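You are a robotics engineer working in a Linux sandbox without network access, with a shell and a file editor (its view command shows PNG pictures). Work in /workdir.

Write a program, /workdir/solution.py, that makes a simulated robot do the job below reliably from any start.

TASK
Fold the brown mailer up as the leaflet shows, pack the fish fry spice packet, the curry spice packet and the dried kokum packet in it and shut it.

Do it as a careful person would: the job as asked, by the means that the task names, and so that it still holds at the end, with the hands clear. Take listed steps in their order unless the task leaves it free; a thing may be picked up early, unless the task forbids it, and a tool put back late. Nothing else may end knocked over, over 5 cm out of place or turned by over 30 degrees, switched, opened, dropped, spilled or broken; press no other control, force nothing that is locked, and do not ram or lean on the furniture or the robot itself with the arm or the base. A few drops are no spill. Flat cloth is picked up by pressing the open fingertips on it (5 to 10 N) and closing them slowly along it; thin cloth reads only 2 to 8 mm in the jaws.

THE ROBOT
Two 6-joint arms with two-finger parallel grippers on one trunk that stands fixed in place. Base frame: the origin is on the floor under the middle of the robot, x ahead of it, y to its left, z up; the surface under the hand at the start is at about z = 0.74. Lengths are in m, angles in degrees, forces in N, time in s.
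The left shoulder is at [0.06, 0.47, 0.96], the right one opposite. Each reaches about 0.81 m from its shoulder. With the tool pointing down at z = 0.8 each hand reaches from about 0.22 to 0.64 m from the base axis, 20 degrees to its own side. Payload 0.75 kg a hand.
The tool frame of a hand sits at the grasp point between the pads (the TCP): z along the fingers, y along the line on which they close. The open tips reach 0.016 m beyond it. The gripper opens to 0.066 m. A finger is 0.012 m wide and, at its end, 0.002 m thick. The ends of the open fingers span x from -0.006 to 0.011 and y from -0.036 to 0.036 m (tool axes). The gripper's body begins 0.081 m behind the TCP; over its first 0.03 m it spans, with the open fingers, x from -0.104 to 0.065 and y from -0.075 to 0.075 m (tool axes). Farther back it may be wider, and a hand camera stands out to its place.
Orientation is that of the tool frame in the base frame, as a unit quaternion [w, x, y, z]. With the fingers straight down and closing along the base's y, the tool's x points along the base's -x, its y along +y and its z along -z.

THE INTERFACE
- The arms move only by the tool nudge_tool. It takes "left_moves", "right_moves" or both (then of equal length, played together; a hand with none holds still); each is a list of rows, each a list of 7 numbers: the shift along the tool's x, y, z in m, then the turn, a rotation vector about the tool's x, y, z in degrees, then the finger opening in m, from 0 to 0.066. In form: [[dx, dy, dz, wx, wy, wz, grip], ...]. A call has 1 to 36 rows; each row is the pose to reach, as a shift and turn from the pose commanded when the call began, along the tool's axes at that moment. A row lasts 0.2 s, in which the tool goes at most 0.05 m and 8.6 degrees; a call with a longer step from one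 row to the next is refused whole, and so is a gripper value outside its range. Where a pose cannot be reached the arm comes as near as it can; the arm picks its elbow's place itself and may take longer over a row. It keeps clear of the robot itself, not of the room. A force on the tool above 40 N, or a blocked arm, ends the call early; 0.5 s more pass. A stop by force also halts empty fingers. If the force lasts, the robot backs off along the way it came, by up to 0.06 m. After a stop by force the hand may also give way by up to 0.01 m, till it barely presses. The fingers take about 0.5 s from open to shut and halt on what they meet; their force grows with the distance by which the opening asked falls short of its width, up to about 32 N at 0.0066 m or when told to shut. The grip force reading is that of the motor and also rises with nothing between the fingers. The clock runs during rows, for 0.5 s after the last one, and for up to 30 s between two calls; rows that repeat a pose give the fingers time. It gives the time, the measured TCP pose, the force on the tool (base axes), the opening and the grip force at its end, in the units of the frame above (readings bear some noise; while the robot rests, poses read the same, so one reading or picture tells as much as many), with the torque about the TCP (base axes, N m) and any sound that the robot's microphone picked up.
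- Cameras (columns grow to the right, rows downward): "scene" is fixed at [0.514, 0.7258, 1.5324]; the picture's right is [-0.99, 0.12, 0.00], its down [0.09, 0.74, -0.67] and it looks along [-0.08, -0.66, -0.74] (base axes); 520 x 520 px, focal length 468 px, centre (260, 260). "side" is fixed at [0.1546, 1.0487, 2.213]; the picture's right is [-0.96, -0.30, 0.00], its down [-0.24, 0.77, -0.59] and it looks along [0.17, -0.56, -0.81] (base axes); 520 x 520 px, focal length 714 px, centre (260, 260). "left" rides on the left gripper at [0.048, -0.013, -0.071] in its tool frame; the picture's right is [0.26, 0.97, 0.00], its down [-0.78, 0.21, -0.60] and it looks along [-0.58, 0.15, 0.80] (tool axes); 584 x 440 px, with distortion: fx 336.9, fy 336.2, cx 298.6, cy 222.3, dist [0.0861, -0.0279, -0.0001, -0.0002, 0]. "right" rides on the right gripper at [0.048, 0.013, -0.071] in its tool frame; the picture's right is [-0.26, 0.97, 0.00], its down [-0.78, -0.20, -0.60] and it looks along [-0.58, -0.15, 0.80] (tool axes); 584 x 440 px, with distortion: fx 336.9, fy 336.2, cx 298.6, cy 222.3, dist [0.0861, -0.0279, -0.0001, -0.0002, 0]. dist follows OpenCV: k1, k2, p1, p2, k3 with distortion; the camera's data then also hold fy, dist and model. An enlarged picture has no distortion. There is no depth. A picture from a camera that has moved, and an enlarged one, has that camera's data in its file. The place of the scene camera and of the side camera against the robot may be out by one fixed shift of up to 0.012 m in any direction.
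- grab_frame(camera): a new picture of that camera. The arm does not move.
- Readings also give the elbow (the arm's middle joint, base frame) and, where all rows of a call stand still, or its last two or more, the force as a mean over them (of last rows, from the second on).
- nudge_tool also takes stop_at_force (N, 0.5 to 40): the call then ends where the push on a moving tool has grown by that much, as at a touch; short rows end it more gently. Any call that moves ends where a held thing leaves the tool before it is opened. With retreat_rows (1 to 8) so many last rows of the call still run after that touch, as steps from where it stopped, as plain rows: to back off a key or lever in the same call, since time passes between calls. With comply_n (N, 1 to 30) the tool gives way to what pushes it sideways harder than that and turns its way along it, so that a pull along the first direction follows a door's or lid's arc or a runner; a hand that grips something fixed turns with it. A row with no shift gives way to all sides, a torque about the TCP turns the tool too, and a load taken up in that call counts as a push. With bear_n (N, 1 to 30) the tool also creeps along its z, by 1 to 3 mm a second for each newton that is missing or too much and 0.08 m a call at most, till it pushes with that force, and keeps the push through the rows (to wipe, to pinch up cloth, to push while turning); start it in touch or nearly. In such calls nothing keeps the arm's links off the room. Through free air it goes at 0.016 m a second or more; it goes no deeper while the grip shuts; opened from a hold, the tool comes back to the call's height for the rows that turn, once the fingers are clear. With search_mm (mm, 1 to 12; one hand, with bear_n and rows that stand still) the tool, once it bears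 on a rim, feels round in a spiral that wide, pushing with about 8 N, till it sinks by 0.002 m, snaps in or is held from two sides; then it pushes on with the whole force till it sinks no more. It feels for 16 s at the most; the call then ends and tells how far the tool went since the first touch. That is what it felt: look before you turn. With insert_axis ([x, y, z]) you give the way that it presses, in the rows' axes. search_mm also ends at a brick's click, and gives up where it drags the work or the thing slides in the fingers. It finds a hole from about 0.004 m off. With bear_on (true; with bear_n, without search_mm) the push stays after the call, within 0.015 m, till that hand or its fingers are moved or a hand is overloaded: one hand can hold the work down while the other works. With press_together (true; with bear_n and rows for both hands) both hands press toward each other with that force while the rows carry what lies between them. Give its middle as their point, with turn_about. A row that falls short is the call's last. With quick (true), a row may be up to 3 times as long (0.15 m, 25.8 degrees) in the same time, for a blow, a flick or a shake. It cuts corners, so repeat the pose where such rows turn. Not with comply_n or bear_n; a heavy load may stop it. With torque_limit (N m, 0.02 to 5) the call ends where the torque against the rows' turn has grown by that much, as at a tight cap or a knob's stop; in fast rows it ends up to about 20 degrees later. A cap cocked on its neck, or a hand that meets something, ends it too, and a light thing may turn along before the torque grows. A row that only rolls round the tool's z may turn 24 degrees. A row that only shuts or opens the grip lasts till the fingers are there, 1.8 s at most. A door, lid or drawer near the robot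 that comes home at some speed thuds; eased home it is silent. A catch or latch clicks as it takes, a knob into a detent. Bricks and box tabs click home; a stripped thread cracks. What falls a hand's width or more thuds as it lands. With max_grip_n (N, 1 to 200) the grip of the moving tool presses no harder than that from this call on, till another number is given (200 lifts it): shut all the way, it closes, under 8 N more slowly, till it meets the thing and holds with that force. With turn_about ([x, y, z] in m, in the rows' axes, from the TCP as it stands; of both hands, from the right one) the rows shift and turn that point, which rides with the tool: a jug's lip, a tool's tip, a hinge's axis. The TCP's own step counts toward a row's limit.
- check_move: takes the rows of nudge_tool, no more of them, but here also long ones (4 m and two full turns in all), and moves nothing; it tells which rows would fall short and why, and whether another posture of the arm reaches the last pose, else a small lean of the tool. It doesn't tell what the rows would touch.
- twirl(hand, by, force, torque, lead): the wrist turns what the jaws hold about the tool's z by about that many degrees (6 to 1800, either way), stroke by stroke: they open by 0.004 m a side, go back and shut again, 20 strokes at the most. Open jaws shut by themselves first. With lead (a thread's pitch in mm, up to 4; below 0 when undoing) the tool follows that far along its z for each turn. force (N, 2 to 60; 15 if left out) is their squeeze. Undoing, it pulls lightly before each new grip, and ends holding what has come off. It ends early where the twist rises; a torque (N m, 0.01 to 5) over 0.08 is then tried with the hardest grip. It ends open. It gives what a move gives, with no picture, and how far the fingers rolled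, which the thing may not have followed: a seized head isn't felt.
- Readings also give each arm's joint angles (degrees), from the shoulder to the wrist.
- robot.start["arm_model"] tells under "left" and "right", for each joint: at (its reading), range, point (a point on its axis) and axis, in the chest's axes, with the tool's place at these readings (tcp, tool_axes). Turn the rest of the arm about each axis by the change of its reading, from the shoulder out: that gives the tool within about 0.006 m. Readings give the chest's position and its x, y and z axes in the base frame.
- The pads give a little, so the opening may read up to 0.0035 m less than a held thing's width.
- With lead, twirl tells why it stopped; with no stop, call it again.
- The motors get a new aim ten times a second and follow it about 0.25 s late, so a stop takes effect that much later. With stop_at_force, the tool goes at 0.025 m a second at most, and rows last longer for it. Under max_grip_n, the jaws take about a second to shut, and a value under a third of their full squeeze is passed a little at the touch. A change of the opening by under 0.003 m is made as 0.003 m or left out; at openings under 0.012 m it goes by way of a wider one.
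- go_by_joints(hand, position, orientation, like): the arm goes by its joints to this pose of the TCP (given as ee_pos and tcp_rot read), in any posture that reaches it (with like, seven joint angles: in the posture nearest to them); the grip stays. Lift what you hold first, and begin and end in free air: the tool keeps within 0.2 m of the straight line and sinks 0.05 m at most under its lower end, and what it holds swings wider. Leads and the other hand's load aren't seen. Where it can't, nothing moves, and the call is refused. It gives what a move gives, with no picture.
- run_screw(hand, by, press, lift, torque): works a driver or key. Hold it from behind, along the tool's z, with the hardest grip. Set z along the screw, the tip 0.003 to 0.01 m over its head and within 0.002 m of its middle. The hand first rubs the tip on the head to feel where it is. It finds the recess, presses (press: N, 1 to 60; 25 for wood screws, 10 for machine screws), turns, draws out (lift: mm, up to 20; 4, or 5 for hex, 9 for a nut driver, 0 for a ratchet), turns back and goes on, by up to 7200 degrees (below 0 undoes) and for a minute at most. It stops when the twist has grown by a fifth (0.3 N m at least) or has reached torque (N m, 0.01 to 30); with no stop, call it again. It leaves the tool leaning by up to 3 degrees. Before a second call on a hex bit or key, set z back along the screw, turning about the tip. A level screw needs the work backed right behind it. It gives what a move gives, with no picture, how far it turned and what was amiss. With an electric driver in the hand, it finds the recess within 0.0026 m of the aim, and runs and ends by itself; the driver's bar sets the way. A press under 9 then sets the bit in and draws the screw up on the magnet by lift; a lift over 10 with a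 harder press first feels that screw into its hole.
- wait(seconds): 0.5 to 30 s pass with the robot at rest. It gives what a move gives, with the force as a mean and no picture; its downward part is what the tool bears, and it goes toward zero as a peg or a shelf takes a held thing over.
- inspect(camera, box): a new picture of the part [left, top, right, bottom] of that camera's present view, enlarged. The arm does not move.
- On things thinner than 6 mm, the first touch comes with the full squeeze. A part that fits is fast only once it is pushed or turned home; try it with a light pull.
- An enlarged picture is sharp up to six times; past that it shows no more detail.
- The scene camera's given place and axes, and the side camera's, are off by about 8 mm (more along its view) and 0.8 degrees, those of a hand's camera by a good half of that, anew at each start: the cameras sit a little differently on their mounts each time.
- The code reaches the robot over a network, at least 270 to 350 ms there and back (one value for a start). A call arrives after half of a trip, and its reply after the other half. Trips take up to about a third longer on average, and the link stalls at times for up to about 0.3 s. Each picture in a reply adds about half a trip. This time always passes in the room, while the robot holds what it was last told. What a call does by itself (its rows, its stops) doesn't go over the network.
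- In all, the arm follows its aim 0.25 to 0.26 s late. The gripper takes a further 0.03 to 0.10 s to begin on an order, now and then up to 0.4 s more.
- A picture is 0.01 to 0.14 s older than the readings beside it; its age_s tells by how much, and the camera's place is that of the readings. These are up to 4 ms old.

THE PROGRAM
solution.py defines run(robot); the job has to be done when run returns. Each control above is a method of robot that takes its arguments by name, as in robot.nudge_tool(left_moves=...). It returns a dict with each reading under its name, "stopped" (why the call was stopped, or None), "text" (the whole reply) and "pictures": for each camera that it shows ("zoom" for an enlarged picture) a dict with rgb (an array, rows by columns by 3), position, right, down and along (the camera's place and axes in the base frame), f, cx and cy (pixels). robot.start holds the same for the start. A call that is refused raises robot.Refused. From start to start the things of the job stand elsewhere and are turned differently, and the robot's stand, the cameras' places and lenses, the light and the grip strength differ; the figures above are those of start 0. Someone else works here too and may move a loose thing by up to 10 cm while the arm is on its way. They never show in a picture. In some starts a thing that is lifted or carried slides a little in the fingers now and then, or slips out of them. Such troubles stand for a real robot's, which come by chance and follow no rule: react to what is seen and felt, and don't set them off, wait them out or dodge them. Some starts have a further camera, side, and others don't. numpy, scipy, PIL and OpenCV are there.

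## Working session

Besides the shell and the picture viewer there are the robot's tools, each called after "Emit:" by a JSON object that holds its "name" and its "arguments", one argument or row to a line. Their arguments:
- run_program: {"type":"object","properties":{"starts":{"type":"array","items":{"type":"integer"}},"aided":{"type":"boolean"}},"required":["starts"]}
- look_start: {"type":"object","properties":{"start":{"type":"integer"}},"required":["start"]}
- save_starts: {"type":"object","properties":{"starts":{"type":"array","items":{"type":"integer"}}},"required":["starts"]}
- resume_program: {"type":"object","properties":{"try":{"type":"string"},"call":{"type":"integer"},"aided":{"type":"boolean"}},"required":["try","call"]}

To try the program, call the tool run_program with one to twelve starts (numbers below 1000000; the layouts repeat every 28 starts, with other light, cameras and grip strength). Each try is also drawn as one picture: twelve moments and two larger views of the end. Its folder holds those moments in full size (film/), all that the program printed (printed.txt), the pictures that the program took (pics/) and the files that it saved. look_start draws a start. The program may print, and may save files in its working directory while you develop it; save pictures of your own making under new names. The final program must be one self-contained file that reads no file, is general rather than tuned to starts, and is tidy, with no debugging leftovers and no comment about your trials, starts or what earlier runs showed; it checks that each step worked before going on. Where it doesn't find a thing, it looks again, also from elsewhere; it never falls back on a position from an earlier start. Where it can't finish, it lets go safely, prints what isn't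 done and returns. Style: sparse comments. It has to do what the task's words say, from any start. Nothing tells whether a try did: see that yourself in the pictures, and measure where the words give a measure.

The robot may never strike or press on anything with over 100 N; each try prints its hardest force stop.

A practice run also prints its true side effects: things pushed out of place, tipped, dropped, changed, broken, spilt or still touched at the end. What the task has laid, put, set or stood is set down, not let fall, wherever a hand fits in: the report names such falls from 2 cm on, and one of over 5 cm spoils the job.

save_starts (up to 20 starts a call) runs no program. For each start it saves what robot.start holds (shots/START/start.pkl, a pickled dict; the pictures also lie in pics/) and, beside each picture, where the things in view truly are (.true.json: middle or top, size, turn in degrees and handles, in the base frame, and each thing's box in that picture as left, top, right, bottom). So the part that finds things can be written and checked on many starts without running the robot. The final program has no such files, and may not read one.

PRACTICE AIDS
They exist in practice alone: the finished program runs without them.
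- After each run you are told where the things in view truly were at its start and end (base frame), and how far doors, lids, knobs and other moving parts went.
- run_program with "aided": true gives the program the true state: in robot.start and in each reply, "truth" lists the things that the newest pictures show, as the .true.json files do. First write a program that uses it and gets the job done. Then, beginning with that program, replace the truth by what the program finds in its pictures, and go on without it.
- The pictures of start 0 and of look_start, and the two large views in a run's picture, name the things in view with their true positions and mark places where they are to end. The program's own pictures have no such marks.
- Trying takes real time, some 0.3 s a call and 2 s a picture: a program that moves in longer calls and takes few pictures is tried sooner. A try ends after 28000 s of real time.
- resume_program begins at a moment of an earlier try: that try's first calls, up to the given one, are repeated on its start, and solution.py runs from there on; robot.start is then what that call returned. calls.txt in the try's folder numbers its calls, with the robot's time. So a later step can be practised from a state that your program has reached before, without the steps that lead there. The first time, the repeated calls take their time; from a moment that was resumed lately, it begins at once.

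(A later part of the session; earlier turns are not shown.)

```bash
cd /workdir && cat src/a_core.py src/n_run.py src/z_dev.py mk.sh
```

```text
"""Folds a roll-end mailer, packs three packets into it and shuts it."""
import re
from itertools import product

import cv2
import numpy as np
from scipy.linalg import block_diag
from scipy.ndimage import gaussian_filter1d, minimum_filter1d
from scipy.optimize import least_squares
from scipy.spatial.transform import Rotation

TABLE = 0.74
OPEN = 0.066
TIP = np.array([0.0028, 0, 0.016])
UP = np.array([0.0, 0.0, 1.0])


class Trouble(Exception):
    """A step that could not be done."""


def rot(vector):
    return cv2.Rodrigues(np.asarray(vector, float))[0]


def rotvec(matrix):
    return Rotation.from_matrix(matrix).as_rotvec()


def rot_y(degrees):
    c, s = np.cos(np.radians(degrees)), np.sin(np.radians(degrees))
    return np.array([[c, 0, s], [0, 1, 0], [-s, 0, c]])


def rot_z(degrees):
    c, s = np.cos(np.radians(degrees)), np.sin(np.radians(degrees))
    return np.array([[c, -s, 0], [s, c, 0], [0, 0, 1]])


def tool(heading, tilt=0, roll=0):
    """Tool axes: the fingers lean out of the vertical by tilt, towards heading."""
    return rot_z(heading) @ rot_y(180 - tilt) @ rot_z(roll)


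def lowest(axes):
    """How far a fingertip's lowest corner lies under its middle."""
    return np.abs(axes[2, :2]) @ [0.0047, 0.002]


def clear_of_stand(p, axes):
    """Whether the gripper's body keeps off the robot's stand."""
    corners = p + np.array(list(product((-0.03, 0.06), (-0.075, 0.075), (-0.081, -0.115)))) @ axes.T
    return np.maximum(corners[:, 0] - 0.175, corners[:, 2] - 0.835).min() > 0


def between(a, b, step, turn):
    """Poses (position, axes, opening) after a, up to b, in even steps."""
    w = rotvec(a[1].T @ b[1])
    n = int(np.ceil(max(1, np.linalg.norm(b[0] - a[0]) / step, np.degrees(np.linalg.norm(w)) / turn)))
    return [(a[0] + (b[0] - a[0]) * t, a[1] @ rot(w * t), a[2] + (b[2] - a[2]) * t)
            for t in np.arange(1, n + 1) / n]


# ---------------------------------------------------------------- arms

class Arm:
    """One arm, with its sag, joint friction and softness allowed for."""

    UPPER, BEND, FORE, HAND = 0.30594, 11.31, 0.3, 0.1996
    LOW = np.array([-172, -100, 5, -172, 8, -172])
    HIGH = np.array([172, 68, 175, 172, 123, 172])
    STIFFNESS = np.array([1.1, 5.5, 4.3, 1.0, 1.0, 0.2])

    def __init__(self, rig, name):
        self.rig, self.name = rig, name
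        self.side = 1 if name == 'left' else -1
        self.shoulder = np.array([0.06, 0.47 * self.side, 0.96])
        self.error = np.zeros(9)
        self.way = np.zeros(6)
        self.reset(min(OPEN, self.width()))

    def reset(self, grip):
        self.sent, self.aim = (*self.reading(), grip), (*self.read(), grip)
        self.q = self.strained = self.joints()
        self.push, self.unsure = np.zeros(3), True

    def reading(self):
        w, x, y, z = self.rig.state[self.name + '_tcp_rot']
        return np.array(self.rig.state[self.name + '_ee_pos']), Rotation.from_quat([x, y, z, w]).as_matrix()

    def read(self, error=None):
        """Where the tool truly is, given the errors of the six joint readings and of the shoulder's place."""
        error = self.error if error is None else error
        p, axes = self.reading()
        (a, plain), (b, true) = self.links(self.joints())[:2], self.links(self.joints() + error[:6])[:2]
        return p + b - a + error[6:], true @ plain.T @ axes

    def tip(self, finger=0):
        """Where one fingertip, or the middle between both, truly is."""
        p, axes = self.read()
        return p + axes @ (TIP + [0, self.side * finger * self.width() / 2, 0])

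    def joints(self):
        return np.delete(self.rig.state[self.name + '_joint angles'], 2)

    def width(self):
        return self.rig.state[self.name + '_width']

    def force(self):
        return np.array(self.rig.state[self.name + '_contact_force'])

    def links(self, q):
        """Tool position and axes, and each joint's point and axis."""
        waist = rot_z(-self.side * q[0])
        upper = waist @ rot_y(q[1])
        fore = upper @ rot_y(q[2])
        rolled = fore @ rot_z(-self.side * q[3])
        axes = rolled @ rot_y(q[4]) @ rot_z(-self.side * q[5])
        elbow = self.shoulder + upper @ [0.06, 0, 0.3]
        wrist = elbow + fore[:, 2] * self.FORE
        points = np.array([self.shoulder, self.shoulder, elbow, wrist, wrist, wrist])
        spins = np.array([-self.side * UP, waist[:, 1], waist[:, 1], -self.side * fore[:, 2],
                          rolled[:, 1], -self.side * axes[:, 2]])
        return wrist + axes[:, 2] * self.HAND, axes, points, spins

    def solve(self, p, axes, slack=0):
        """Joint readings for a true tool pose, or None; the last joint may stay short by slack."""
        d = p - self.error[6:] - axes[:, 2] * self.HAND - self.shoulder
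        span = np.linalg.norm(d)
        if not 0.12 < span < self.UPPER + self.FORE - 0.006:
            return None
        heading = np.degrees(np.arctan2(d[1], d[0]))
        slope = np.degrees(np.arccos(d[2] / span))
        upper, fore = (np.degrees(np.arccos((a * a + span * span - b * b) / (2 * a * span)))
                       for a, b in ((self.UPPER, self.FORE), (self.FORE, self.UPPER)))
        lift = slope - upper - self.BEND
        m = (rot_z(heading) @ rot_y(slope + fore)).T @ axes
        a, b, c = np.degrees([np.arctan2(m[1, 2], m[0, 2]), np.arccos(np.clip(m[2, 2], -1, 1)),
                              np.arctan2(m[2, 1], -m[2, 0])])
        q = np.array([-self.side * heading, lift, slope + fore - lift, -self.side * a, b, -self.side * c])
        q -= self.error[:6]
        q[5] = np.clip(q[5], -170, 170) if abs(q[5]) < 170 + slack else q[5]
        return q if np.all((q > self.LOW) & (q < self.HIGH)) else None

    def nearest(self, p, axes):
        """Joint readings for a pose, with the tool leaning a little about its tip where that is needed to reach."""
        tip = p + axes @ TIP
        spin = np.cross(axes[:, 2], tip - self.shoulder)
        for lean in np.arange(0, 12, 0.5):
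            leaning = rot(spin * np.radians(lean) / np.linalg.norm(spin)) @ axes
            q = self.solve(tip - leaning @ TIP, leaning, 9)
            if q is not None:
                if lean or abs(q[5]) == 170: say('LEAN', self.name, lean, q[5].round(), tip.round(2))  #dev
                return q
        raise Trouble(f'the {self.name} hand cannot reach {p.round(2)}')

    def pointing(self, tip):
        """A pose for dragging with the shut fingers' tip; near the shoulder they lean back, or friction wedges them down."""
        out = (tip - self.shoulder)[:2]
        axes = tool(np.degrees(np.arctan2(out[1], out[0])), np.interp(np.linalg.norm(out), (0.38, 0.5, 0.72), (-12, 14, 40)))
        return tip - axes @ TIP, axes, 0.0

    def viewing(self, point, heading, slant, distance):
        """Pose from which the hand's camera sees a point between the open fingers."""
        axes = tool(heading, slant - 27)
        p = point - axes @ (np.array([-0.455, 0.117 * self.side, 0.883]) * distance + [0.048, -0.013 * self.side, -0.071])
        wrist = p - axes[:, 2] * self.HAND - self.shoulder
        out = np.linalg.norm(wrist[:2])
        excess = 1 - np.clip(out, 0.165, np.sqrt(0.58 ** 2 - wrist[2] ** 2)) / out
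        return p - wrist * [excess, excess, 0], axes, OPEN

    def command(self, pose, push):
        """The pose to ask for so that the arm rests at pose and pushes with push."""
        q = self.nearest(*pose[:2])
        p, _, points, spins = self.links(q)
        lever = np.cross(spins, p - points)
        strained = q + lever @ push / self.STIFFNESS
        self.way = np.clip(self.way + (strained - self.strained) / 0.1, -1, 1)
        self.q, self.strained = q, strained
        elbow, wrist, hand = (np.hypot(*(x - self.shoulder)[:2]) for x in (points[2], points[3], p))
        load = 0.4 * elbow + 0.4 * wrist + 0.2 * hand
        sag = np.array([0, 3.35 * load, 1.35 * (0.7 * wrist + 0.3 * hand - elbow),
                        -1.5 * lever[3, 2], -lever[4, 2], 0])
        friction = np.array([0.15, 0.05 + 2 * load, 0.43, 0.18, 0.2, 0.18])
        return (*self.links(strained - sag + friction * self.way)[:2], pose[2])

    def rows(self, poses, push=(0, 0, 0), step=0.035, turn=7.5, dwell=0):
        """Rows through the poses; the push goes over evenly into the new one."""
        path = [self.aim]
        for pose in poses:
            path += between(path[-1], pose, step, turn)
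        quick = 3 if step > 0.05 else 1
        rows = [self.sent]
        for i, pose in enumerate(path[1:], 1):
            now = self.push + (np.array(push) - self.push) * i / (len(path) - 1)
            rows += between(rows[-1], self.command(pose, now), 0.049 * quick, 8.5 * quick)
        self.aim, self.sent, self.push = path[-1], rows[-1], np.array(push, float)
        return rows[1:] + rows[-1:] * round(dwell / 0.2)

    def go(self, *poses, **options):
        self.rig.go({self: poses}, **options)

    def settle(self):
        """Work off an error that friction has left, by stepping aside and back."""
        error = self.read()[0] - self.aim[0]
        if np.linalg.norm(error) > 0.002:
            self.go(self.shifted(-error * 0.005 / np.linalg.norm(error)), self.aim, step=0.003)

    def grip(self, opening, force=200):
        self.rig.play({self: (self.sent, self.rows([self.shifted(grip=opening)], self.push, dwell=0.4))}, max_grip_n=force)

    def shifted(self, shift=(0, 0, 0), grip=None):
        return self.aim[0] + shift, self.aim[1], self.aim[2] if grip is None else grip

    def route(self, pose):
        """Poses on the straight way in joint space to a pose."""
        goal = self.nearest(*pose[:2])
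        n = int(np.abs(goal - self.q).max() / 17) + 1
        poses = []
        for t in np.arange(1, n + 1) / n:
            p, axes = self.links(self.q + (goal - self.q) * t + self.error[:6])[:2]
            p += self.error[6:]
            p[2] = max(p[2], min(pose[0][2], self.aim[0][2]))
            poses.append((p, axes, pose[2]))
        return poses

    def travel(self, pose):
        self.rig.travel({self: pose})

    def jump(self, pose):
        """Go by joints, after which the commanded pose is known exactly."""
        p, axes, _ = self.command(pose, np.zeros(3))
        x, y, z, w = map(float, Rotation.from_matrix(axes).as_quat())
        self.rig.call('go_by_joints', hand=self.name, position=p.tolist(), orientation=[w, x, y, z],
                      like=np.insert(self.q, 2, 0).tolist())
        self.sent, self.aim, self.push = (p, axes, self.aim[2]), (*pose[:2], self.aim[2]), np.zeros(3)
        self.unsure = False
        self.rig.log([self])  #dev


class Rig:
    """The robot's two arms and its latest readings."""

    def __init__(self, robot):
        self.robot, self.state = robot, robot.start
        self.left, self.right = Arm(self, 'left'), Arm(self, 'right')
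        self.clicks = 0

    def call(self, control, **arguments):
        try:
            self.state = getattr(self.robot, control)(**arguments)
        except self.robot.Refused as refusal:
            self.restart(self.left, self.right)
            raise Trouble(f'a move was refused: {refusal}') from None

    def restart(self, *stopped):
        """A stop leaves both arms slack: go on from their readings, and let the other hand press again."""
        pressing = {arm: (arm.aim, arm.push) for arm in (self.left, self.right) if arm not in stopped and arm.push.any()}
        for arm in (self.left, self.right):
            arm.reset(arm.aim[2])
        for arm, (aim, push) in pressing.items():
            arm.go(aim, push=push)

    def play(self, moves, **options):
        """Play the rows of one or both arms: {arm: (pose commanded before, rows)}."""
        count = max(len(rows) for _, rows in moves.values())
        left = {arm: [start] + rows + rows[-1:] * (count - len(rows)) for arm, (start, rows) in moves.items()}
        while count > 0:
            call = {arm.name + '_moves': [
                [*map(float, (*(axes.T @ (q - p)), *np.degrees(rotvec(axes.T @ r)), np.clip(grip, 0, OPEN)))]
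                for q, r, grip in rows[:36]] for arm, ((p, axes, _), *rows) in left.items()}
            self.call('nudge_tool', **call, **options)
            self.log(moves)  #dev
            self.clicks += 'click' in self.state.get('heard', '')
            short = {arm: text for arm in left for key, text in self.state.items() if arm.name + ' hand out of reach' in key}
            for arm in short:
                arm.unsure = True
            stop = self.state['stopped']
            if not stop:
                done = min([int(re.search(r'\d+', text)[0]) for text in short.values()], default=36)
                left = {arm: rows[done:] for arm, rows in left.items()}
            elif 'left the tool' in stop:
                row = int(re.search(r'row (\d+)', stop)[1])
                left = {arm: left[arm][max(1, row - 1):] if arm in left else [arm.sent] * (count + 2 - max(2, row))
                        for arm in (self.left, self.right)}
                left = {arm: [(*arm.reading(), rows[0][2])] + rows for arm, rows in left.items()}
            else:
                self.restart(*moves)
                raise Trouble('a move was cut short')
            count = min(map(len, left.values())) - 1

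    def go(self, paths, push=(0, 0, 0), **options):
        """Move one or both arms through their poses: {arm: poses}."""
        self.play({arm: (arm.sent, arm.rows(poses, push[arm] if isinstance(push, dict) else push, **options))
                   for arm, poses in paths.items()})

    def travel(self, goals):
        """Move one or both arms quickly through free air: {arm: pose}."""
        self.play({arm: (arm.sent, arm.rows(arm.route(pose), step=0.09, turn=22, dwell=0.2))
                   for arm, pose in goals.items()}, quick=True)
        for arm in goals:
            if arm.unsure or np.linalg.norm((arm.read()[0] - arm.aim[0]) / [0.009, 0.009, 0.0055]) > 1:
                note('jump', arm.name, arm.unsure, ((arm.read()[0] - arm.aim[0]) * 1e3).round())  #dev
                arm.jump(arm.aim)


def run(robot):
    job, tasks = Job(robot), list(Job.TASKS)
    try:
        while tasks:
            job.carry_out(Job.TASKS[tasks[0]])
            tasks.pop(0)
    except Exception as trouble:
        print(f'Not done: {"; ".join(tasks)}. Reason: {trouble}.')
    for _ in range(3):
        try:
            return job.withdraw()
        except Trouble as trouble:
            print(f'The hands are not clear yet: {trouble}.')
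import pickle, sys, traceback, base64
np.set_printoptions(precision=4,suppress=True,linewidth=200)
LOG=open('log.txt','w'); NOTE=open('notes.txt','w'); SHOTS=[]; CALLS=[]; T={}; SEEN=[]; BEFORE=[]; CHECK={}
SHORT={'front wall':'front','back wall':'back','lid':'lid','tuck flap':'tuck'}
for _s in('left','right'): SHORT.update({f'{_s} {a}':_s[0]+b for a,b in(('front ear','fe'),('back ear','be'),('outer wall','out'),('wall top','top'),('inner wall','in'),('lid wing','wing'))})
KNOWN={'stopped','text','clock','chest position','chest axes','pictures','truth','stops so far'}
VARIANT=1
def say(*a): print(*a,file=LOG,flush=True)
def note(*a): say('##',*a); print(*a,file=NOTE,flush=True)
def absorb(r):
    if r.get('truth'): SEEN[:]=[]
    for t in r.get('truth') or []:
        n=t['name'].replace('brown mailer ',''); n=SHORT.get(n,n); T[n]=t; SEEN.append(n)
def tangles(): return ' '.join('%s=%.0f'%(n,T[n]['now']) for n in sorted(SEEN) if abs(T[n].get('now',0))>1.5)
def tframe():
    m=T['brown mailer']; return np.array([*m['centre'][:2],TABLE]),(m['yaw']+90+90)%180-90
def tbox(): return '%.0f %.0f %.0f %.0f/%.0f'%(*(np.array(T['brown mailer']['centre'])-[0,0,.7415])*1e3,tframe()[1],T['brown mailer'].get('tilt',0)) if 'brown mailer' in SEEN else ''
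def tfind(k): return next((t for n,t in T.items() if n.startswith(k) and n in SEEN),None)
def terr(k,x):
    t=tfind(k); return '?' if t is None else '%.0f %.0f %.0f %.0f'%(*(x[:3]-t['centre'])*1e3,(x[3]-t['yaw']+90)%180-90)
def tpack(k):
    t=tfind(k)
    if t is None or 'brown mailer' not in T: return ''
    c,y=tframe(); return 'in box %s yaw %.0f tilt %.0f'%((rot_z(-y)@(t['centre']-c)*1e3).round(),(t['yaw']-y)%180,t['tilt'])
class Spy:
    def __init__(s,robot): s.r=robot; s.start=robot.start; s.Refused=robot.Refused; s.last=robot.start; absorb(robot.start)
    def __getattr__(s,name):
        def call(**k):
            r=getattr(s.r,name)(**k); absorb(r); d={a:b for a,b in r.items() if a not in('pictures','text')}; d['call']=(name,k); CALLS.append(d)
            if 'left_ee_pos' in r: s.last=d
            for p in r.get('pictures',{}).values(): SHOTS.append(dict(cam=k.get('camera'),box=k.get('box'),pic=p,r={a:b for a,b in s.last.items() if a!='pictures'},n=len(CALLS),T={n:T[n] for n in SEEN}))
            return r
        return call
def _log(s,arms):
    r=s.state
    for a in arms: say(len(CALLS),'%.0fs'%r['clock'],a.name[0],(a.read()[0]*1e3).round().astype(int),((a.read()[0]-a.aim[0])*1e3).round().astype(int),'F',a.force().round().astype(int),'w%.1f'%(a.width()*1e3),r['stopped'] or '',*[f'{k}: {v}' for k,v in r.items() if k not in KNOWN and not k.startswith(('left','right'))],'|',tbox(),tangles())
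    for k,v in r.items():
        if 'out of reach' in k: note(len(CALLS),'REACH',k[:5],v[:150])
Rig.log=_log
def _mark(s,tag,cam=None):
    if cam: s.rig.robot.grab_frame(camera=cam)
    note(len(CALLS),tag,'|',tbox(),tangles())
Job.mark=_mark
def _report(s,arm):
    d=(s.pose-[*tframe()[0][:2],tframe()[1]])*[1e3,1e3,1] if 'brown mailer' in SEEN else s.pose*[1e3,1e3,1]; sd=np.sqrt(np.diag(s.cov))[33:]
    A=[f"{n}={a:.0f}"+(f"({T[n]['now']:.0f})" if n in SEEN else '')+('?'*int(e>3)) for (n,a),e in zip(s.angles.items(),sd) if abs(a)>2.5 or n in SEEN and abs(T[n]['now'])>2.5]
    note(len(CALLS),'look',arm.name[0],'/'.join(map(str,s.scores)),'%.0f %.0f %.1f'%tuple(d),*A)
Scene.report=_report
def zoom(job,cam='side',size=.22):
    P=job.pics; cam=cam if cam in P else 'scene'; c=P[cam]; d=job.place([0,0,.06])-c['position']; z=d@c['along']; u=c['f']*(d@c['right'])/z+c['cx']; v=c['f']*(d@c['down'])/z+c['cy']; w=min(250,c['f']*size/z)
    u=np.clip(u,w,520-w); v=np.clip(v,w,520-w); job.rig.robot.inspect(camera=cam,box=[int(u-w),int(v-w),int(u+w),int(v+w)])
def _plain(o): return {k:v for k,v in vars(o).items() if k not in('rig','scene','left','right','picture','mounted','robot','latest')}
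def checkpoint(j,name):
    st={k:v for k,v in j.rig.state.items() if k not in('pictures','text','truth','arm_model')}
    CHECK[name]=pickle.dumps(dict(n=len(CALLS),job=_plain(j),scene=_plain(j.scene),left=_plain(j.left),right=_plain(j.right),state=st,mounted=[a.name for a in j.scene.mounted]))
    pickle.dump(CHECK,open('check.pkl','wb')); note(len(CALLS),'%.0fs'%st['clock'],'>>',name)
WANT=dict(back_wall=dict(back=62),front_wall=dict(front=55),left_ears=dict(lfe=75,lbe=75),left_side=dict(lout=75),left_latch=dict(ltop=70,back=85),
          right_ears=dict(rfe=75,rbe=75),right_flap=dict(rout=8),right_side=dict(rout=75),right_latch=dict(rtop=70),fold_tuck=dict(tuck=50),left_wing=dict(lwing=85),right_wing=dict(rwing=85),shut=dict(lid=85,tuck=80))
def run(robot):
    try:
        spy=Spy(robot); skip=None; troubles=0
        if RESUME:
            c=pickle.loads(base64.b64decode(RESUME[1])); spy.start=spy.last=c['state']; j=Job(spy); skip=RESUME[0]; CALLS.extend([None]*c['n'])
            for o,k in((j,'job'),(j.scene,'scene'),(j.left,'left'),(j.right,'right')): vars(o).update(c[k])
            j.scene.mounted={getattr(j,h) for h in c['mounted']}
        else: j=Job(spy); j.pics={k:{a:b for a,b in p.items() if a!='rgb'} for k,p in robot.start['pictures'].items()}
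        for task,steps in Job.TASKS.items():
            again=''
            while True:
                try:
                    if again and task!='find the mailer': checkpoint(j,'trouble'+again); j.take_stock()
                    for f in steps:
                        if skip and f.__name__!=skip: continue
                        skip=None
                        checkpoint(j,f.__name__+again)
                        if f.__name__==STOP: return
                        f(j)
                        bad=[(n,T[n]['now']) for n,lo in WANT.get(f.__name__,{}).items() if n in SEEN and T[n]['now']<lo]
                        if bad: note('BAD',bad); zoom(j)
                        if j.rig.state['clock']>1500: raise Exception('too long')
                    break
                except Trouble as e:
                    note('TROUBLE',str(e)[:200],[(f.name,f.lineno) for f in traceback.extract_tb(e.__traceback__)][1:]); print('TROUBLE',e); zoom(j)
                    troubles+=1; again=str(troubles)
                    if troubles>TRIES: raise
        j.withdraw(); checkpoint(j,'end'); j.rig.robot.grab_frame(camera='scene'); note('END',tbox(),tangles())
    except Exception as e:
        note('FAILED',repr(e)[:200],[(f.name,f.lineno) for f in traceback.extract_tb(e.__traceback__)][1:]); print('FAILED',repr(e)[:100])
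    finally: pickle.dump(SHOTS,open('shots.pkl','wb')); pickle.dump(CALLS,open('log.pkl','wb')); pickle.dump(BEFORE,open('before.pkl','wb'))
#!/usr/bin/env python3
# ./mk.sh [stop=STAGE] [from=RUNPREFIX:CHECKPOINT[:STAGE]]
import sys,glob,pickle,base64,ast
if sys.argv[1:]==['final']:
    import re
    s=''.join(l for f in sorted(glob.glob('/workdir/src/[a-x]*.py')) for l in open(f) if not l.rstrip().endswith('#dev'))
    s=re.sub(r'\n\n\n(    def )',r'\n\n\1',s); ast.parse(s)
    assert not re.search(r'\b(note|say|zoom|mark|BEFORE|SHOTS|terr)\b|self\.m\(',s),re.findall(r'.*\b(?:note|say|zoom|mark|BEFORE|SHOTS|terr)\b.*',s)
    open('/workdir/solution.py','w').write(s); print(s.count('\n'),'lines'); sys.exit()
o=dict(a.split('=') for a in sys.argv[1:]); s=''.join(open(f).read() for f in sorted(glob.glob('/workdir/src/*.py'))); R=None
if 'from' in o:
    r,c,*st=o['from'].split(':'); d=sorted(glob.glob(f'/workdir/runs/{r}*'))[-1]; b=pickle.load(open(d+'/check.pkl','rb'))[c]; R=((st or [c])[0],base64.b64encode(b).decode()); print('resume',d.split('/')[-1],'call',pickle.loads(b)['n'])
s+=f'TRIES={o.get("tries",2)}\nSTOP={o.get("stop")!r}\nRESUME={R!r}\n'; ast.parse(s); open('/workdir/solution.py','w').write(s)
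```

```bash
cd /workdir && sed -n 295,590p src/m_steps.py
```

```text
                break
            self.bring(self.WORK, 2)
            if self.scene.angles['front'] > (70 if sweeps < 2 else 58):
                break
            if self.scene.angles['front'] < 11:
                self.lift_front()
            else:
                self.sweep_front()
                sweeps += 1
        else:
            raise Trouble('the front wall does not stay up')
        self.step_aside()
        zoom(self)  #dev

    def hold_front(self):
        """Keep the front wall upright and the mailer down with the right hand."""
        arm, lean = self.right, (-90, 45, 0)
        self.look(self.left, (0, 0.07, 0.03), -80, 50, 0.27)
        p, axes, grip = self.at(arm, on(self.scene.angles, 'front', -0.107, 0.065), lean, 0.05)
        arm.travel((p - 0.05 * axes[:, 2], axes, grip))
        arm.go((p, axes, grip))
        pose = self.at(arm, (-0.0515, 0.065, 0.056), lean)
        arm.go(pose, step=0.004, dwell=0.6)
        self.mark('front pinched %.1f' % (arm.width() * 1e3))  #dev
        if not 0.001 < arm.width() < 0.006:
            raise Trouble('the front wall is not in the grip')
        arm.go(pose, push=-UP * 10)
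        self.scene.expect(3, front=88)
        self.scene.expect_pose()
        self.look(self.left)

    def fold_in(self, arm, crease, axes, finger, radii, start):
        """Push a side flap round its crease with one finger and pinch it flat; tell whether both layers were felt."""
        def pose(inside, outside, grip, finger):
            return self.at(arm, crease + axes @ [inside, outside, 0], axes @ tool(-90, 50, 0), grip, finger)

        def station(angle, radius, gap):
            c, s = np.cos(np.radians(angle)), np.sin(np.radians(angle))
            inside = radius * s - 0.004 * c
            return pose(finger * inside, radius * c + 0.004 * s, max(0, inside + gap), finger)

        angles = (start, -10, 20, 45, 70, 90, 110, 135)
        path = [station(a, np.interp(a, (45, 110), radii), 0.014) for a in angles[:-1]]
        path.append(station(angles[-1], radii[1] - 0.005, 0.008))
        out = self.towards(arm, (0, 0.05, 0.02))
        arm.travel((path[0][0] + out, *path[0][1:]))
        first, rows = arm.sent, []
        for a, stop in zip(angles, path):
            way = self.towards(arm, axes @ rot_z(-finger * a) @ [finger, 0, 0])
            rows += arm.rows([stop], way * np.interp(a, (-10, 45, 90, 135), (0, 1.7, 1.7, 0)), step=0.012)
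            if VARIANT: self.rig.play({arm: (first, rows)}); first, rows = arm.sent, [arm.sent]; self.mark(a, arm.name)  #dev
        self.rig.play({arm: (first, rows)})
        arm.go(pose(finger * 0.0015, -0.016, 0.0, 0), step=0.006, dwell=1)
        self.mark('flap pinched %.1f' % (arm.width() * 1e3))  #dev
        double = 0.0028 < arm.width() < 0.008
        arm.go(*path[:4:-1], (path[5][0] + out, *path[5][1:]), step=0.012)
        self.mark('flap free')  #dev
        return double

    def fold_ears(self, arm, *view):
        for end, name in ((-1, arm.name[0] + 'fe'), (1, arm.name[0] + 'be')):
            self.doubts = {name: (-10, 40, 90)}
            for _ in range(3):
                if name in self.folded:
                    break
                felt = self.fold_in(arm, np.array([end * 0.0515, 0.1, 0.014]), np.eye(3), -end, (0.03, 0.03), -65)
                self.look(arm, *view, **({name: (94,)} if felt else self.doubts))
                if felt or self.scene.angles[name] > 86:
                    self.folded.add(name)
            if name not in self.folded:
                raise Trouble(f'an ear on the {arm.name} does not fold in')

    def left_ears(self):
        self.fold_ears(self.left, (0, 0.09, 0.03), -80, 40, 0.25)

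    def rolling(self, arm, *stations):
        """Poses that lead an inner wall through stations (outer wall, knee, tilt, opening, depth)."""
        return [self.pushing(arm, {'lout': out, 'ltop': knee / 4, 'lin': knee * 3 / 4}, 'lin', (-0.018, 0.2555), depth,
                             (-90, tilt), grip, -1, 6) for out, knee, tilt, grip, depth in stations]

    def under(self, arm, y, z):
        return self.at(arm, (-0.018, y, z), tool(-90, 42, -90))

    def astride(self, arm, y, z, grip=0.0, finger=0):
        return self.at(arm, (-0.018, y, z), rot_y(-6) @ tool(-90, 0, -90), grip, finger)

    def roll_over(self, arm, *lead_in):
        """Roll a side wall over its ears, ending with the fingers astride it.

        The finger bears near the knee at first and slides out from there, so that both of the knee's creases bend.
        """
        outer, top, inner = (self.scene.angles[arm.name[0] + name] for name in ('out', 'top', 'in'))
        if outer > 35 and top + inner > 55:
            path = [self.at(arm, on({'lout': out}, 'lout', -0.018, 0.166, -0.005),
                            rot_y(-6) @ tool(-90, min(45, 90 - out), -90), OPEN, 1) for out in (38, 50, 70, 88)]
            path.insert(0, (path[0][0] + self.towards(arm, (0, 0.05, 0.05)), *path[0][1:]))
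        else:
            path = [*lead_in, *self.rolling(arm, (45, 28, 42, 0, 0.045), (60, 35, 42, 0, 0.045), (75, 45, 35, 0, 0.045),
                                            (88, 50, 25, 0.02, 0.05), (90, 65, 15, 0.05, 0.05), (90, 82, 5, OPEN, 0.036),
                                            (90, 100, 0, OPEN, 0.026))]
        arm.travel(path[0])
        arm.go(*path[1:], *self.rolling(arm, (90, 120, 0, 0.056, 0.024), (90, 140, 0, 0.044, 0.024), (90, 160, 0, 0.028, 0.024)),
               step=0.012)
        self.mark('rolled')  #dev

    def fork(self, arm, upper, lower, height):
        """Pose with one fingertip on a side wall's top and the other against its inner wall."""
        across = np.array([0.042, upper - lower, 0.022])
        width = np.linalg.norm(across)
        y = across / width
        z = rot(y * np.radians(25)) @ np.cross(y, [0, -1, 0])
        z /= np.linalg.norm(z)
        return self.at(arm, (0.034, upper, height), np.column_stack([np.cross(y, z), y, z]), width, 1)

    def drag_home(self, arm):
        """Pinch a rolled wall low down, then push its inner wall outward and drag it down with one fingertip."""
        arm.go(self.astride(arm, 0.1, 0.03, 0.04), self.astride(arm, 0.1, 0.013, 0.04), step=0.008)
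        arm.go(self.astride(arm, 0.1, 0.014), dwell=0.6)
        self.m(arm, 'pinched')  #dev
        if not 0.006 < arm.width() < 0.013:
            raise Trouble(f'the {arm.name} side wall is not rolled over')
        offset = np.clip((arm.read()[0] - arm.aim[0]) @ self.towards(arm, (0, 1, 0)), -0.003, 0.003)
        arm.go(self.astride(arm, 0.0955 + offset, 0.02, 0.02, -1), step=0.003)
        arm.go(self.astride(arm, 0.099 + offset, 0.02, 0.02, -1), push=self.towards(arm, (0, 3, 0)), step=0.001)
        self.m(arm, 'pushed')  #dev
        arm.go(self.astride(arm, 0.099 + offset, 0.012, 0.02, -1), push=self.towards(arm, (0, 3, -4)), step=0.001)
        self.m(arm, 'dragged')  #dev
        arm.go(self.astride(arm, 0.09 + offset, 0.014, 0.02, -1), self.astride(arm, 0.09, 0.03, 0.02, -1),
               self.astride(arm, 0.09, 0.06, 0.05, -1), step=0.012)
        return offset

    def press_home(self, arm, upper, offset):
        """Press a rolled wall's top down while the other finger holds its inner wall closed."""
        def push(outward, down):
            return self.towards(arm, (0, outward, -down))

        hover = self.fork(arm, upper + offset, 0.091 + offset, 0.089)
        arm.go(hover, push=push(3.5, 0), step=0.012)
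        self.m(arm, 'hover')  #dev
        arm.go(self.fork(arm, upper + offset, 0.091 + offset, 0.081), push=push(4, 4), step=0.002)
        self.m(arm, 'landed')  #dev
        for lower in (0.0925 + offset, 0.0955 + offset):
            arm.go(self.fork(arm, 0.1 + offset, lower, 0.08), push=push(4, 5), step=0.001, turn=2)
            self.m(arm, 'closed')  #dev
            arm.go(self.fork(arm, 0.1 + offset, lower, 0.075), push=push(7, 24), step=0.0008, dwell=0.4)
            self.m(arm, 'pressed')  #dev
            if self.rig.clicks or arm.tip(1)[2] < TABLE + 0.07:
                break
        arm.go(hover, step=0.004)
        arm.go(self.astride(arm, 0.09, 0.06, 0.05, -1), step=0.012)

    def m(self, arm, t):  #dev
        R = rot_z(-self.scene.pose[2]); o = self.place([0, 0, 0])  #dev
        self.mark('%s up %s low %s F %s click %d' % (t, (R @ (arm.tip(1) - o) * 1e3).round(1), (R @ (arm.tip(-1) - o) * 1e3).round(1), arm.force().round(), self.rig.clicks))  #dev

    def latch(self, arm):
        """Work a rolled wall's tab into its slot, until it clicks."""
        self.rig.clicks = 0
        for upper in (0.103, 0.105, 0.101, 0.104, 0.102, 0.106, 0.1):
            self.press_home(arm, upper, self.drag_home(arm))
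            if self.rig.clicks:
                angles = {'out': 89.7, 'top': 90, 'in': 89.5, 'fe': 89.5, 'be': 89.5}
                self.scene.lock(front=89.7, back=90, **{arm.name[0] + name: angle for name, angle in angles.items()})
                return
        raise Trouble(f'the {arm.name} side wall does not latch')

    def side_states(self, arm):
        """How a side flap may stand when the work on it has broken off."""
        names = [arm.name[0] + name for name in ('out', 'top', 'in')]
        states = np.array([(0, 0, 0), (0, 6, 10), (28, 8, 6), (48, 30, 20), (48, 25, 72), (50, 46, 62), (90, 75, 105)])
        unlike = np.abs(states - [self.scene.angles[name] for name in names]).sum(1)
        return dict(zip(names, states[np.argsort(-unlike)].T))

    def left_side(self):
        arm, self.doubts = self.left, self.side_states(self.left)
        self.look(arm, (0, 0.16, 0.02), -60, 40, 0.28, **self.doubts)
        if sum(self.scene.angles[name] for name in self.doubts) < 8:
            self.lift_flap(['ltop', 'lin'], (-0.026, 0.2555), 0.0757, 41, 8)
        self.roll_over(arm, *(self.under(arm, *point) for point in (
            (0.275, 0.07), (0.27, 0.02), (0.262, 0.005), (0.247, 0.005), (0.235, 0.012), (0.222, 0.04))))

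    def left_latch(self):
        self.latch(self.left)
        self.left.go(self.left.shifted(UP * 0.04), self.left.shifted(self.towards(self.left, (0, 0.04, 0.06))))
        self.right.go(self.right.shifted(grip=0.03))
        self.right.go(self.right.shifted(-0.09 * self.right.aim[1][:, 2]))

    def take_wall(self):
        """Take the mailer by its finished left wall."""
        arm = self.left
        self.look(arm, (0, 0, 0.03), -70, 35, 0.3)
        arm.travel(self.astride(arm, 0.1, 0.11, 0.036))
        arm.go(self.astride(arm, 0.1, 0.04, 0.036), step=0.015)
        arm.go(self.astride(arm, 0.1, 0.04), dwell=0.4)
        self.mark('wall held %.1f' % (arm.width() * 1e3))  #dev
        if not 0.005 < arm.width() < 0.013:
            raise Trouble('the left wall is not in the grip')
        self.held = arm.read()[0] - arm.aim[0]
        self.carry(self.scene.pose)

    def carry(self, goal, tip=0):
        """Move the mailer by its left wall to goal, and stand it there or tip it on its left edge."""
        arm, start, edge = self.left, self.scene.pose, np.array([0, 0.1045, 0])
        turn = rot([-np.radians(tip), 0, 0])
        point = edge + turn @ ([-0.018, 0.1, 0.04] - edge) + UP * self.held[2]
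        path = []
        for pose in np.linspace(start, goal, 4)[1:]:
            self.scene.expect_pose(pose)
            path.append(self.at(arm, point, turn @ rot_y(-6) @ tool(-90, 0, -90)))
        if tip or np.any(goal != start):
            arm.go(*[(p + UP * 0.002, *rest) for p, *rest in path], step=0.015, turn=3, dwell=0.2)
        if not tip:
            arm.go(path[-1], push=-UP * 8, step=0.002)
        self.mark('carried')  #dev

    def put_home(self):
        """Bring the mailer, by its left wall, to where both hands reach it well."""
        if not self.near(self.HOME, 2):
            self.right.travel(self.park(self.right))
            if not self.left.push.any():
                self.take_wall()
            self.carry(self.HOME)
            self.left.go(self.left.shifted(grip=0.036))
            self.leave(self.left, height=0.07)
            self.look(self.left, (0, -0.04, 0.04), -80, 40, 0.3)

    def raise_right(self):
        """Tip the mailer so that a finger gets under its right flap, and bend that up."""
        arm = self.right
        self.look(arm, (0, 0.13, 0.02), -80, 55, 0.27)
        self.carry(self.scene.pose, 12)
        arm.travel(self.under(arm, 0.28, 0.08))
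        arm.go(*(self.under(arm, *point) for point in ((0.265, 0.024), (0.232, 0.022), (0.228, 0.046))), step=0.012)
        self.mark('under')  #dev
        self.carry(self.scene.pose)
        path = self.rolling(arm, (30, 14, 42, 0, 0.03), (45, 25, 42, 0, 0.03), (60, 45, 42, 0, 0.03))
        arm.go(*path, step=0.012, dwell=0.6)
        self.mark('raised')  #dev
        arm.go(*path[1::-1], self.under(arm, 0.27, 0.08), step=0.02)
        self.scene.expect(8, rtop=2, rin=15)
        self.look(arm, (0, 0.14, 0.04), -40, 50, 0.28, rout=(0, 30))
        if self.scene.angles['rout'] > 10:
            self.folded.add('rout')

    def right_ears(self):
        if 'rout' not in self.folded:
            self.take_wall()
            self.carry(np.array([0.375, 0.24, -4]))
            self.look(self.right, (0, 0.09, 0.03), -70, 55, 0.25)
            self.fold_ears(self.right, (0, 0.09, 0.03), -70, 55, 0.25)

    def right_flap(self):
        self.doubts = self.side_states(self.right)
        for _ in range(3):
            if 'rout' not in self.folded:
                self.raise_right()
        if 'rout' not in self.folded:
            raise Trouble('the right flap stays flat on the table')

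    def hold_wall(self, arm, *view, **guesses):
        """Hook a finger over a finished side wall and press on it."""
        ahead = -0.027 if arm.name[0] + 'wing' in self.folded else -0.012
        self.hold(arm, (ahead, 0.085, 0.073), (-75, 55, 0), *view, force=12, **guesses)

    def right_side(self):
        self.doubts = self.side_states(self.right)
        self.put_home()
        self.hold_wall(self.left, (0, 0.1, 0.04), -40, 45, 0.28, **self.doubts)
        now = self.scene.angles
        (p, axes, grip), = self.rolling(self.right, (min(now['rout'], 35), min(now['rtop'] + now['rin'], 20), 42, 0, 0.03))
        self.roll_over(self.right, *((p + self.towards(self.right, (0, y, z)), axes, grip) for y, z in ((0.07, 0.07), (0.015, 0), (0, 0))))

    def right_latch(self):
        self.latch(self.right)
        self.left.go(self.left.aim, push=-UP * 24, dwell=0.6)
        self.mark('firm')  #dev
        self.leave(self.left, self.right, height=0.07)
        zoom(self)  #dev

    def glance(self, point, *view):
        """Look at a part of the table with the right hand and remember the packets there."""
        self.right.travel(self.right.viewing(np.array(point), *view))
        self.scene.snap(self.right)
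        fits = {name: self.scene.packet(name, TABLE + 0.012) for name in PACKETS if name not in self.packed}
        self.spots.update({name: spot for name, (spot, share) in fits.items()
                           if share > (0.7 if name in self.spots else 0.45)})
        note('glance', *['%s %.2f %s' % (k[:4], s, '' if x is None else terr(k, x)) for k, (x, s) in fits.items()])  #dev
        return fits

    def handling(self, spot):
        """Heading, tilt and pose for taking a packet, and the pose for laying it in; None where the hand cannot get at it.

        The fingers do not fit down to the mailer's floor, so a low packet is held near one end and set on the other.
        """
        arm, floor = self.right, 2 * HALF + PACKET[2] * len(self.packed)
        x, y, _ = self.local(spot[:3])
```

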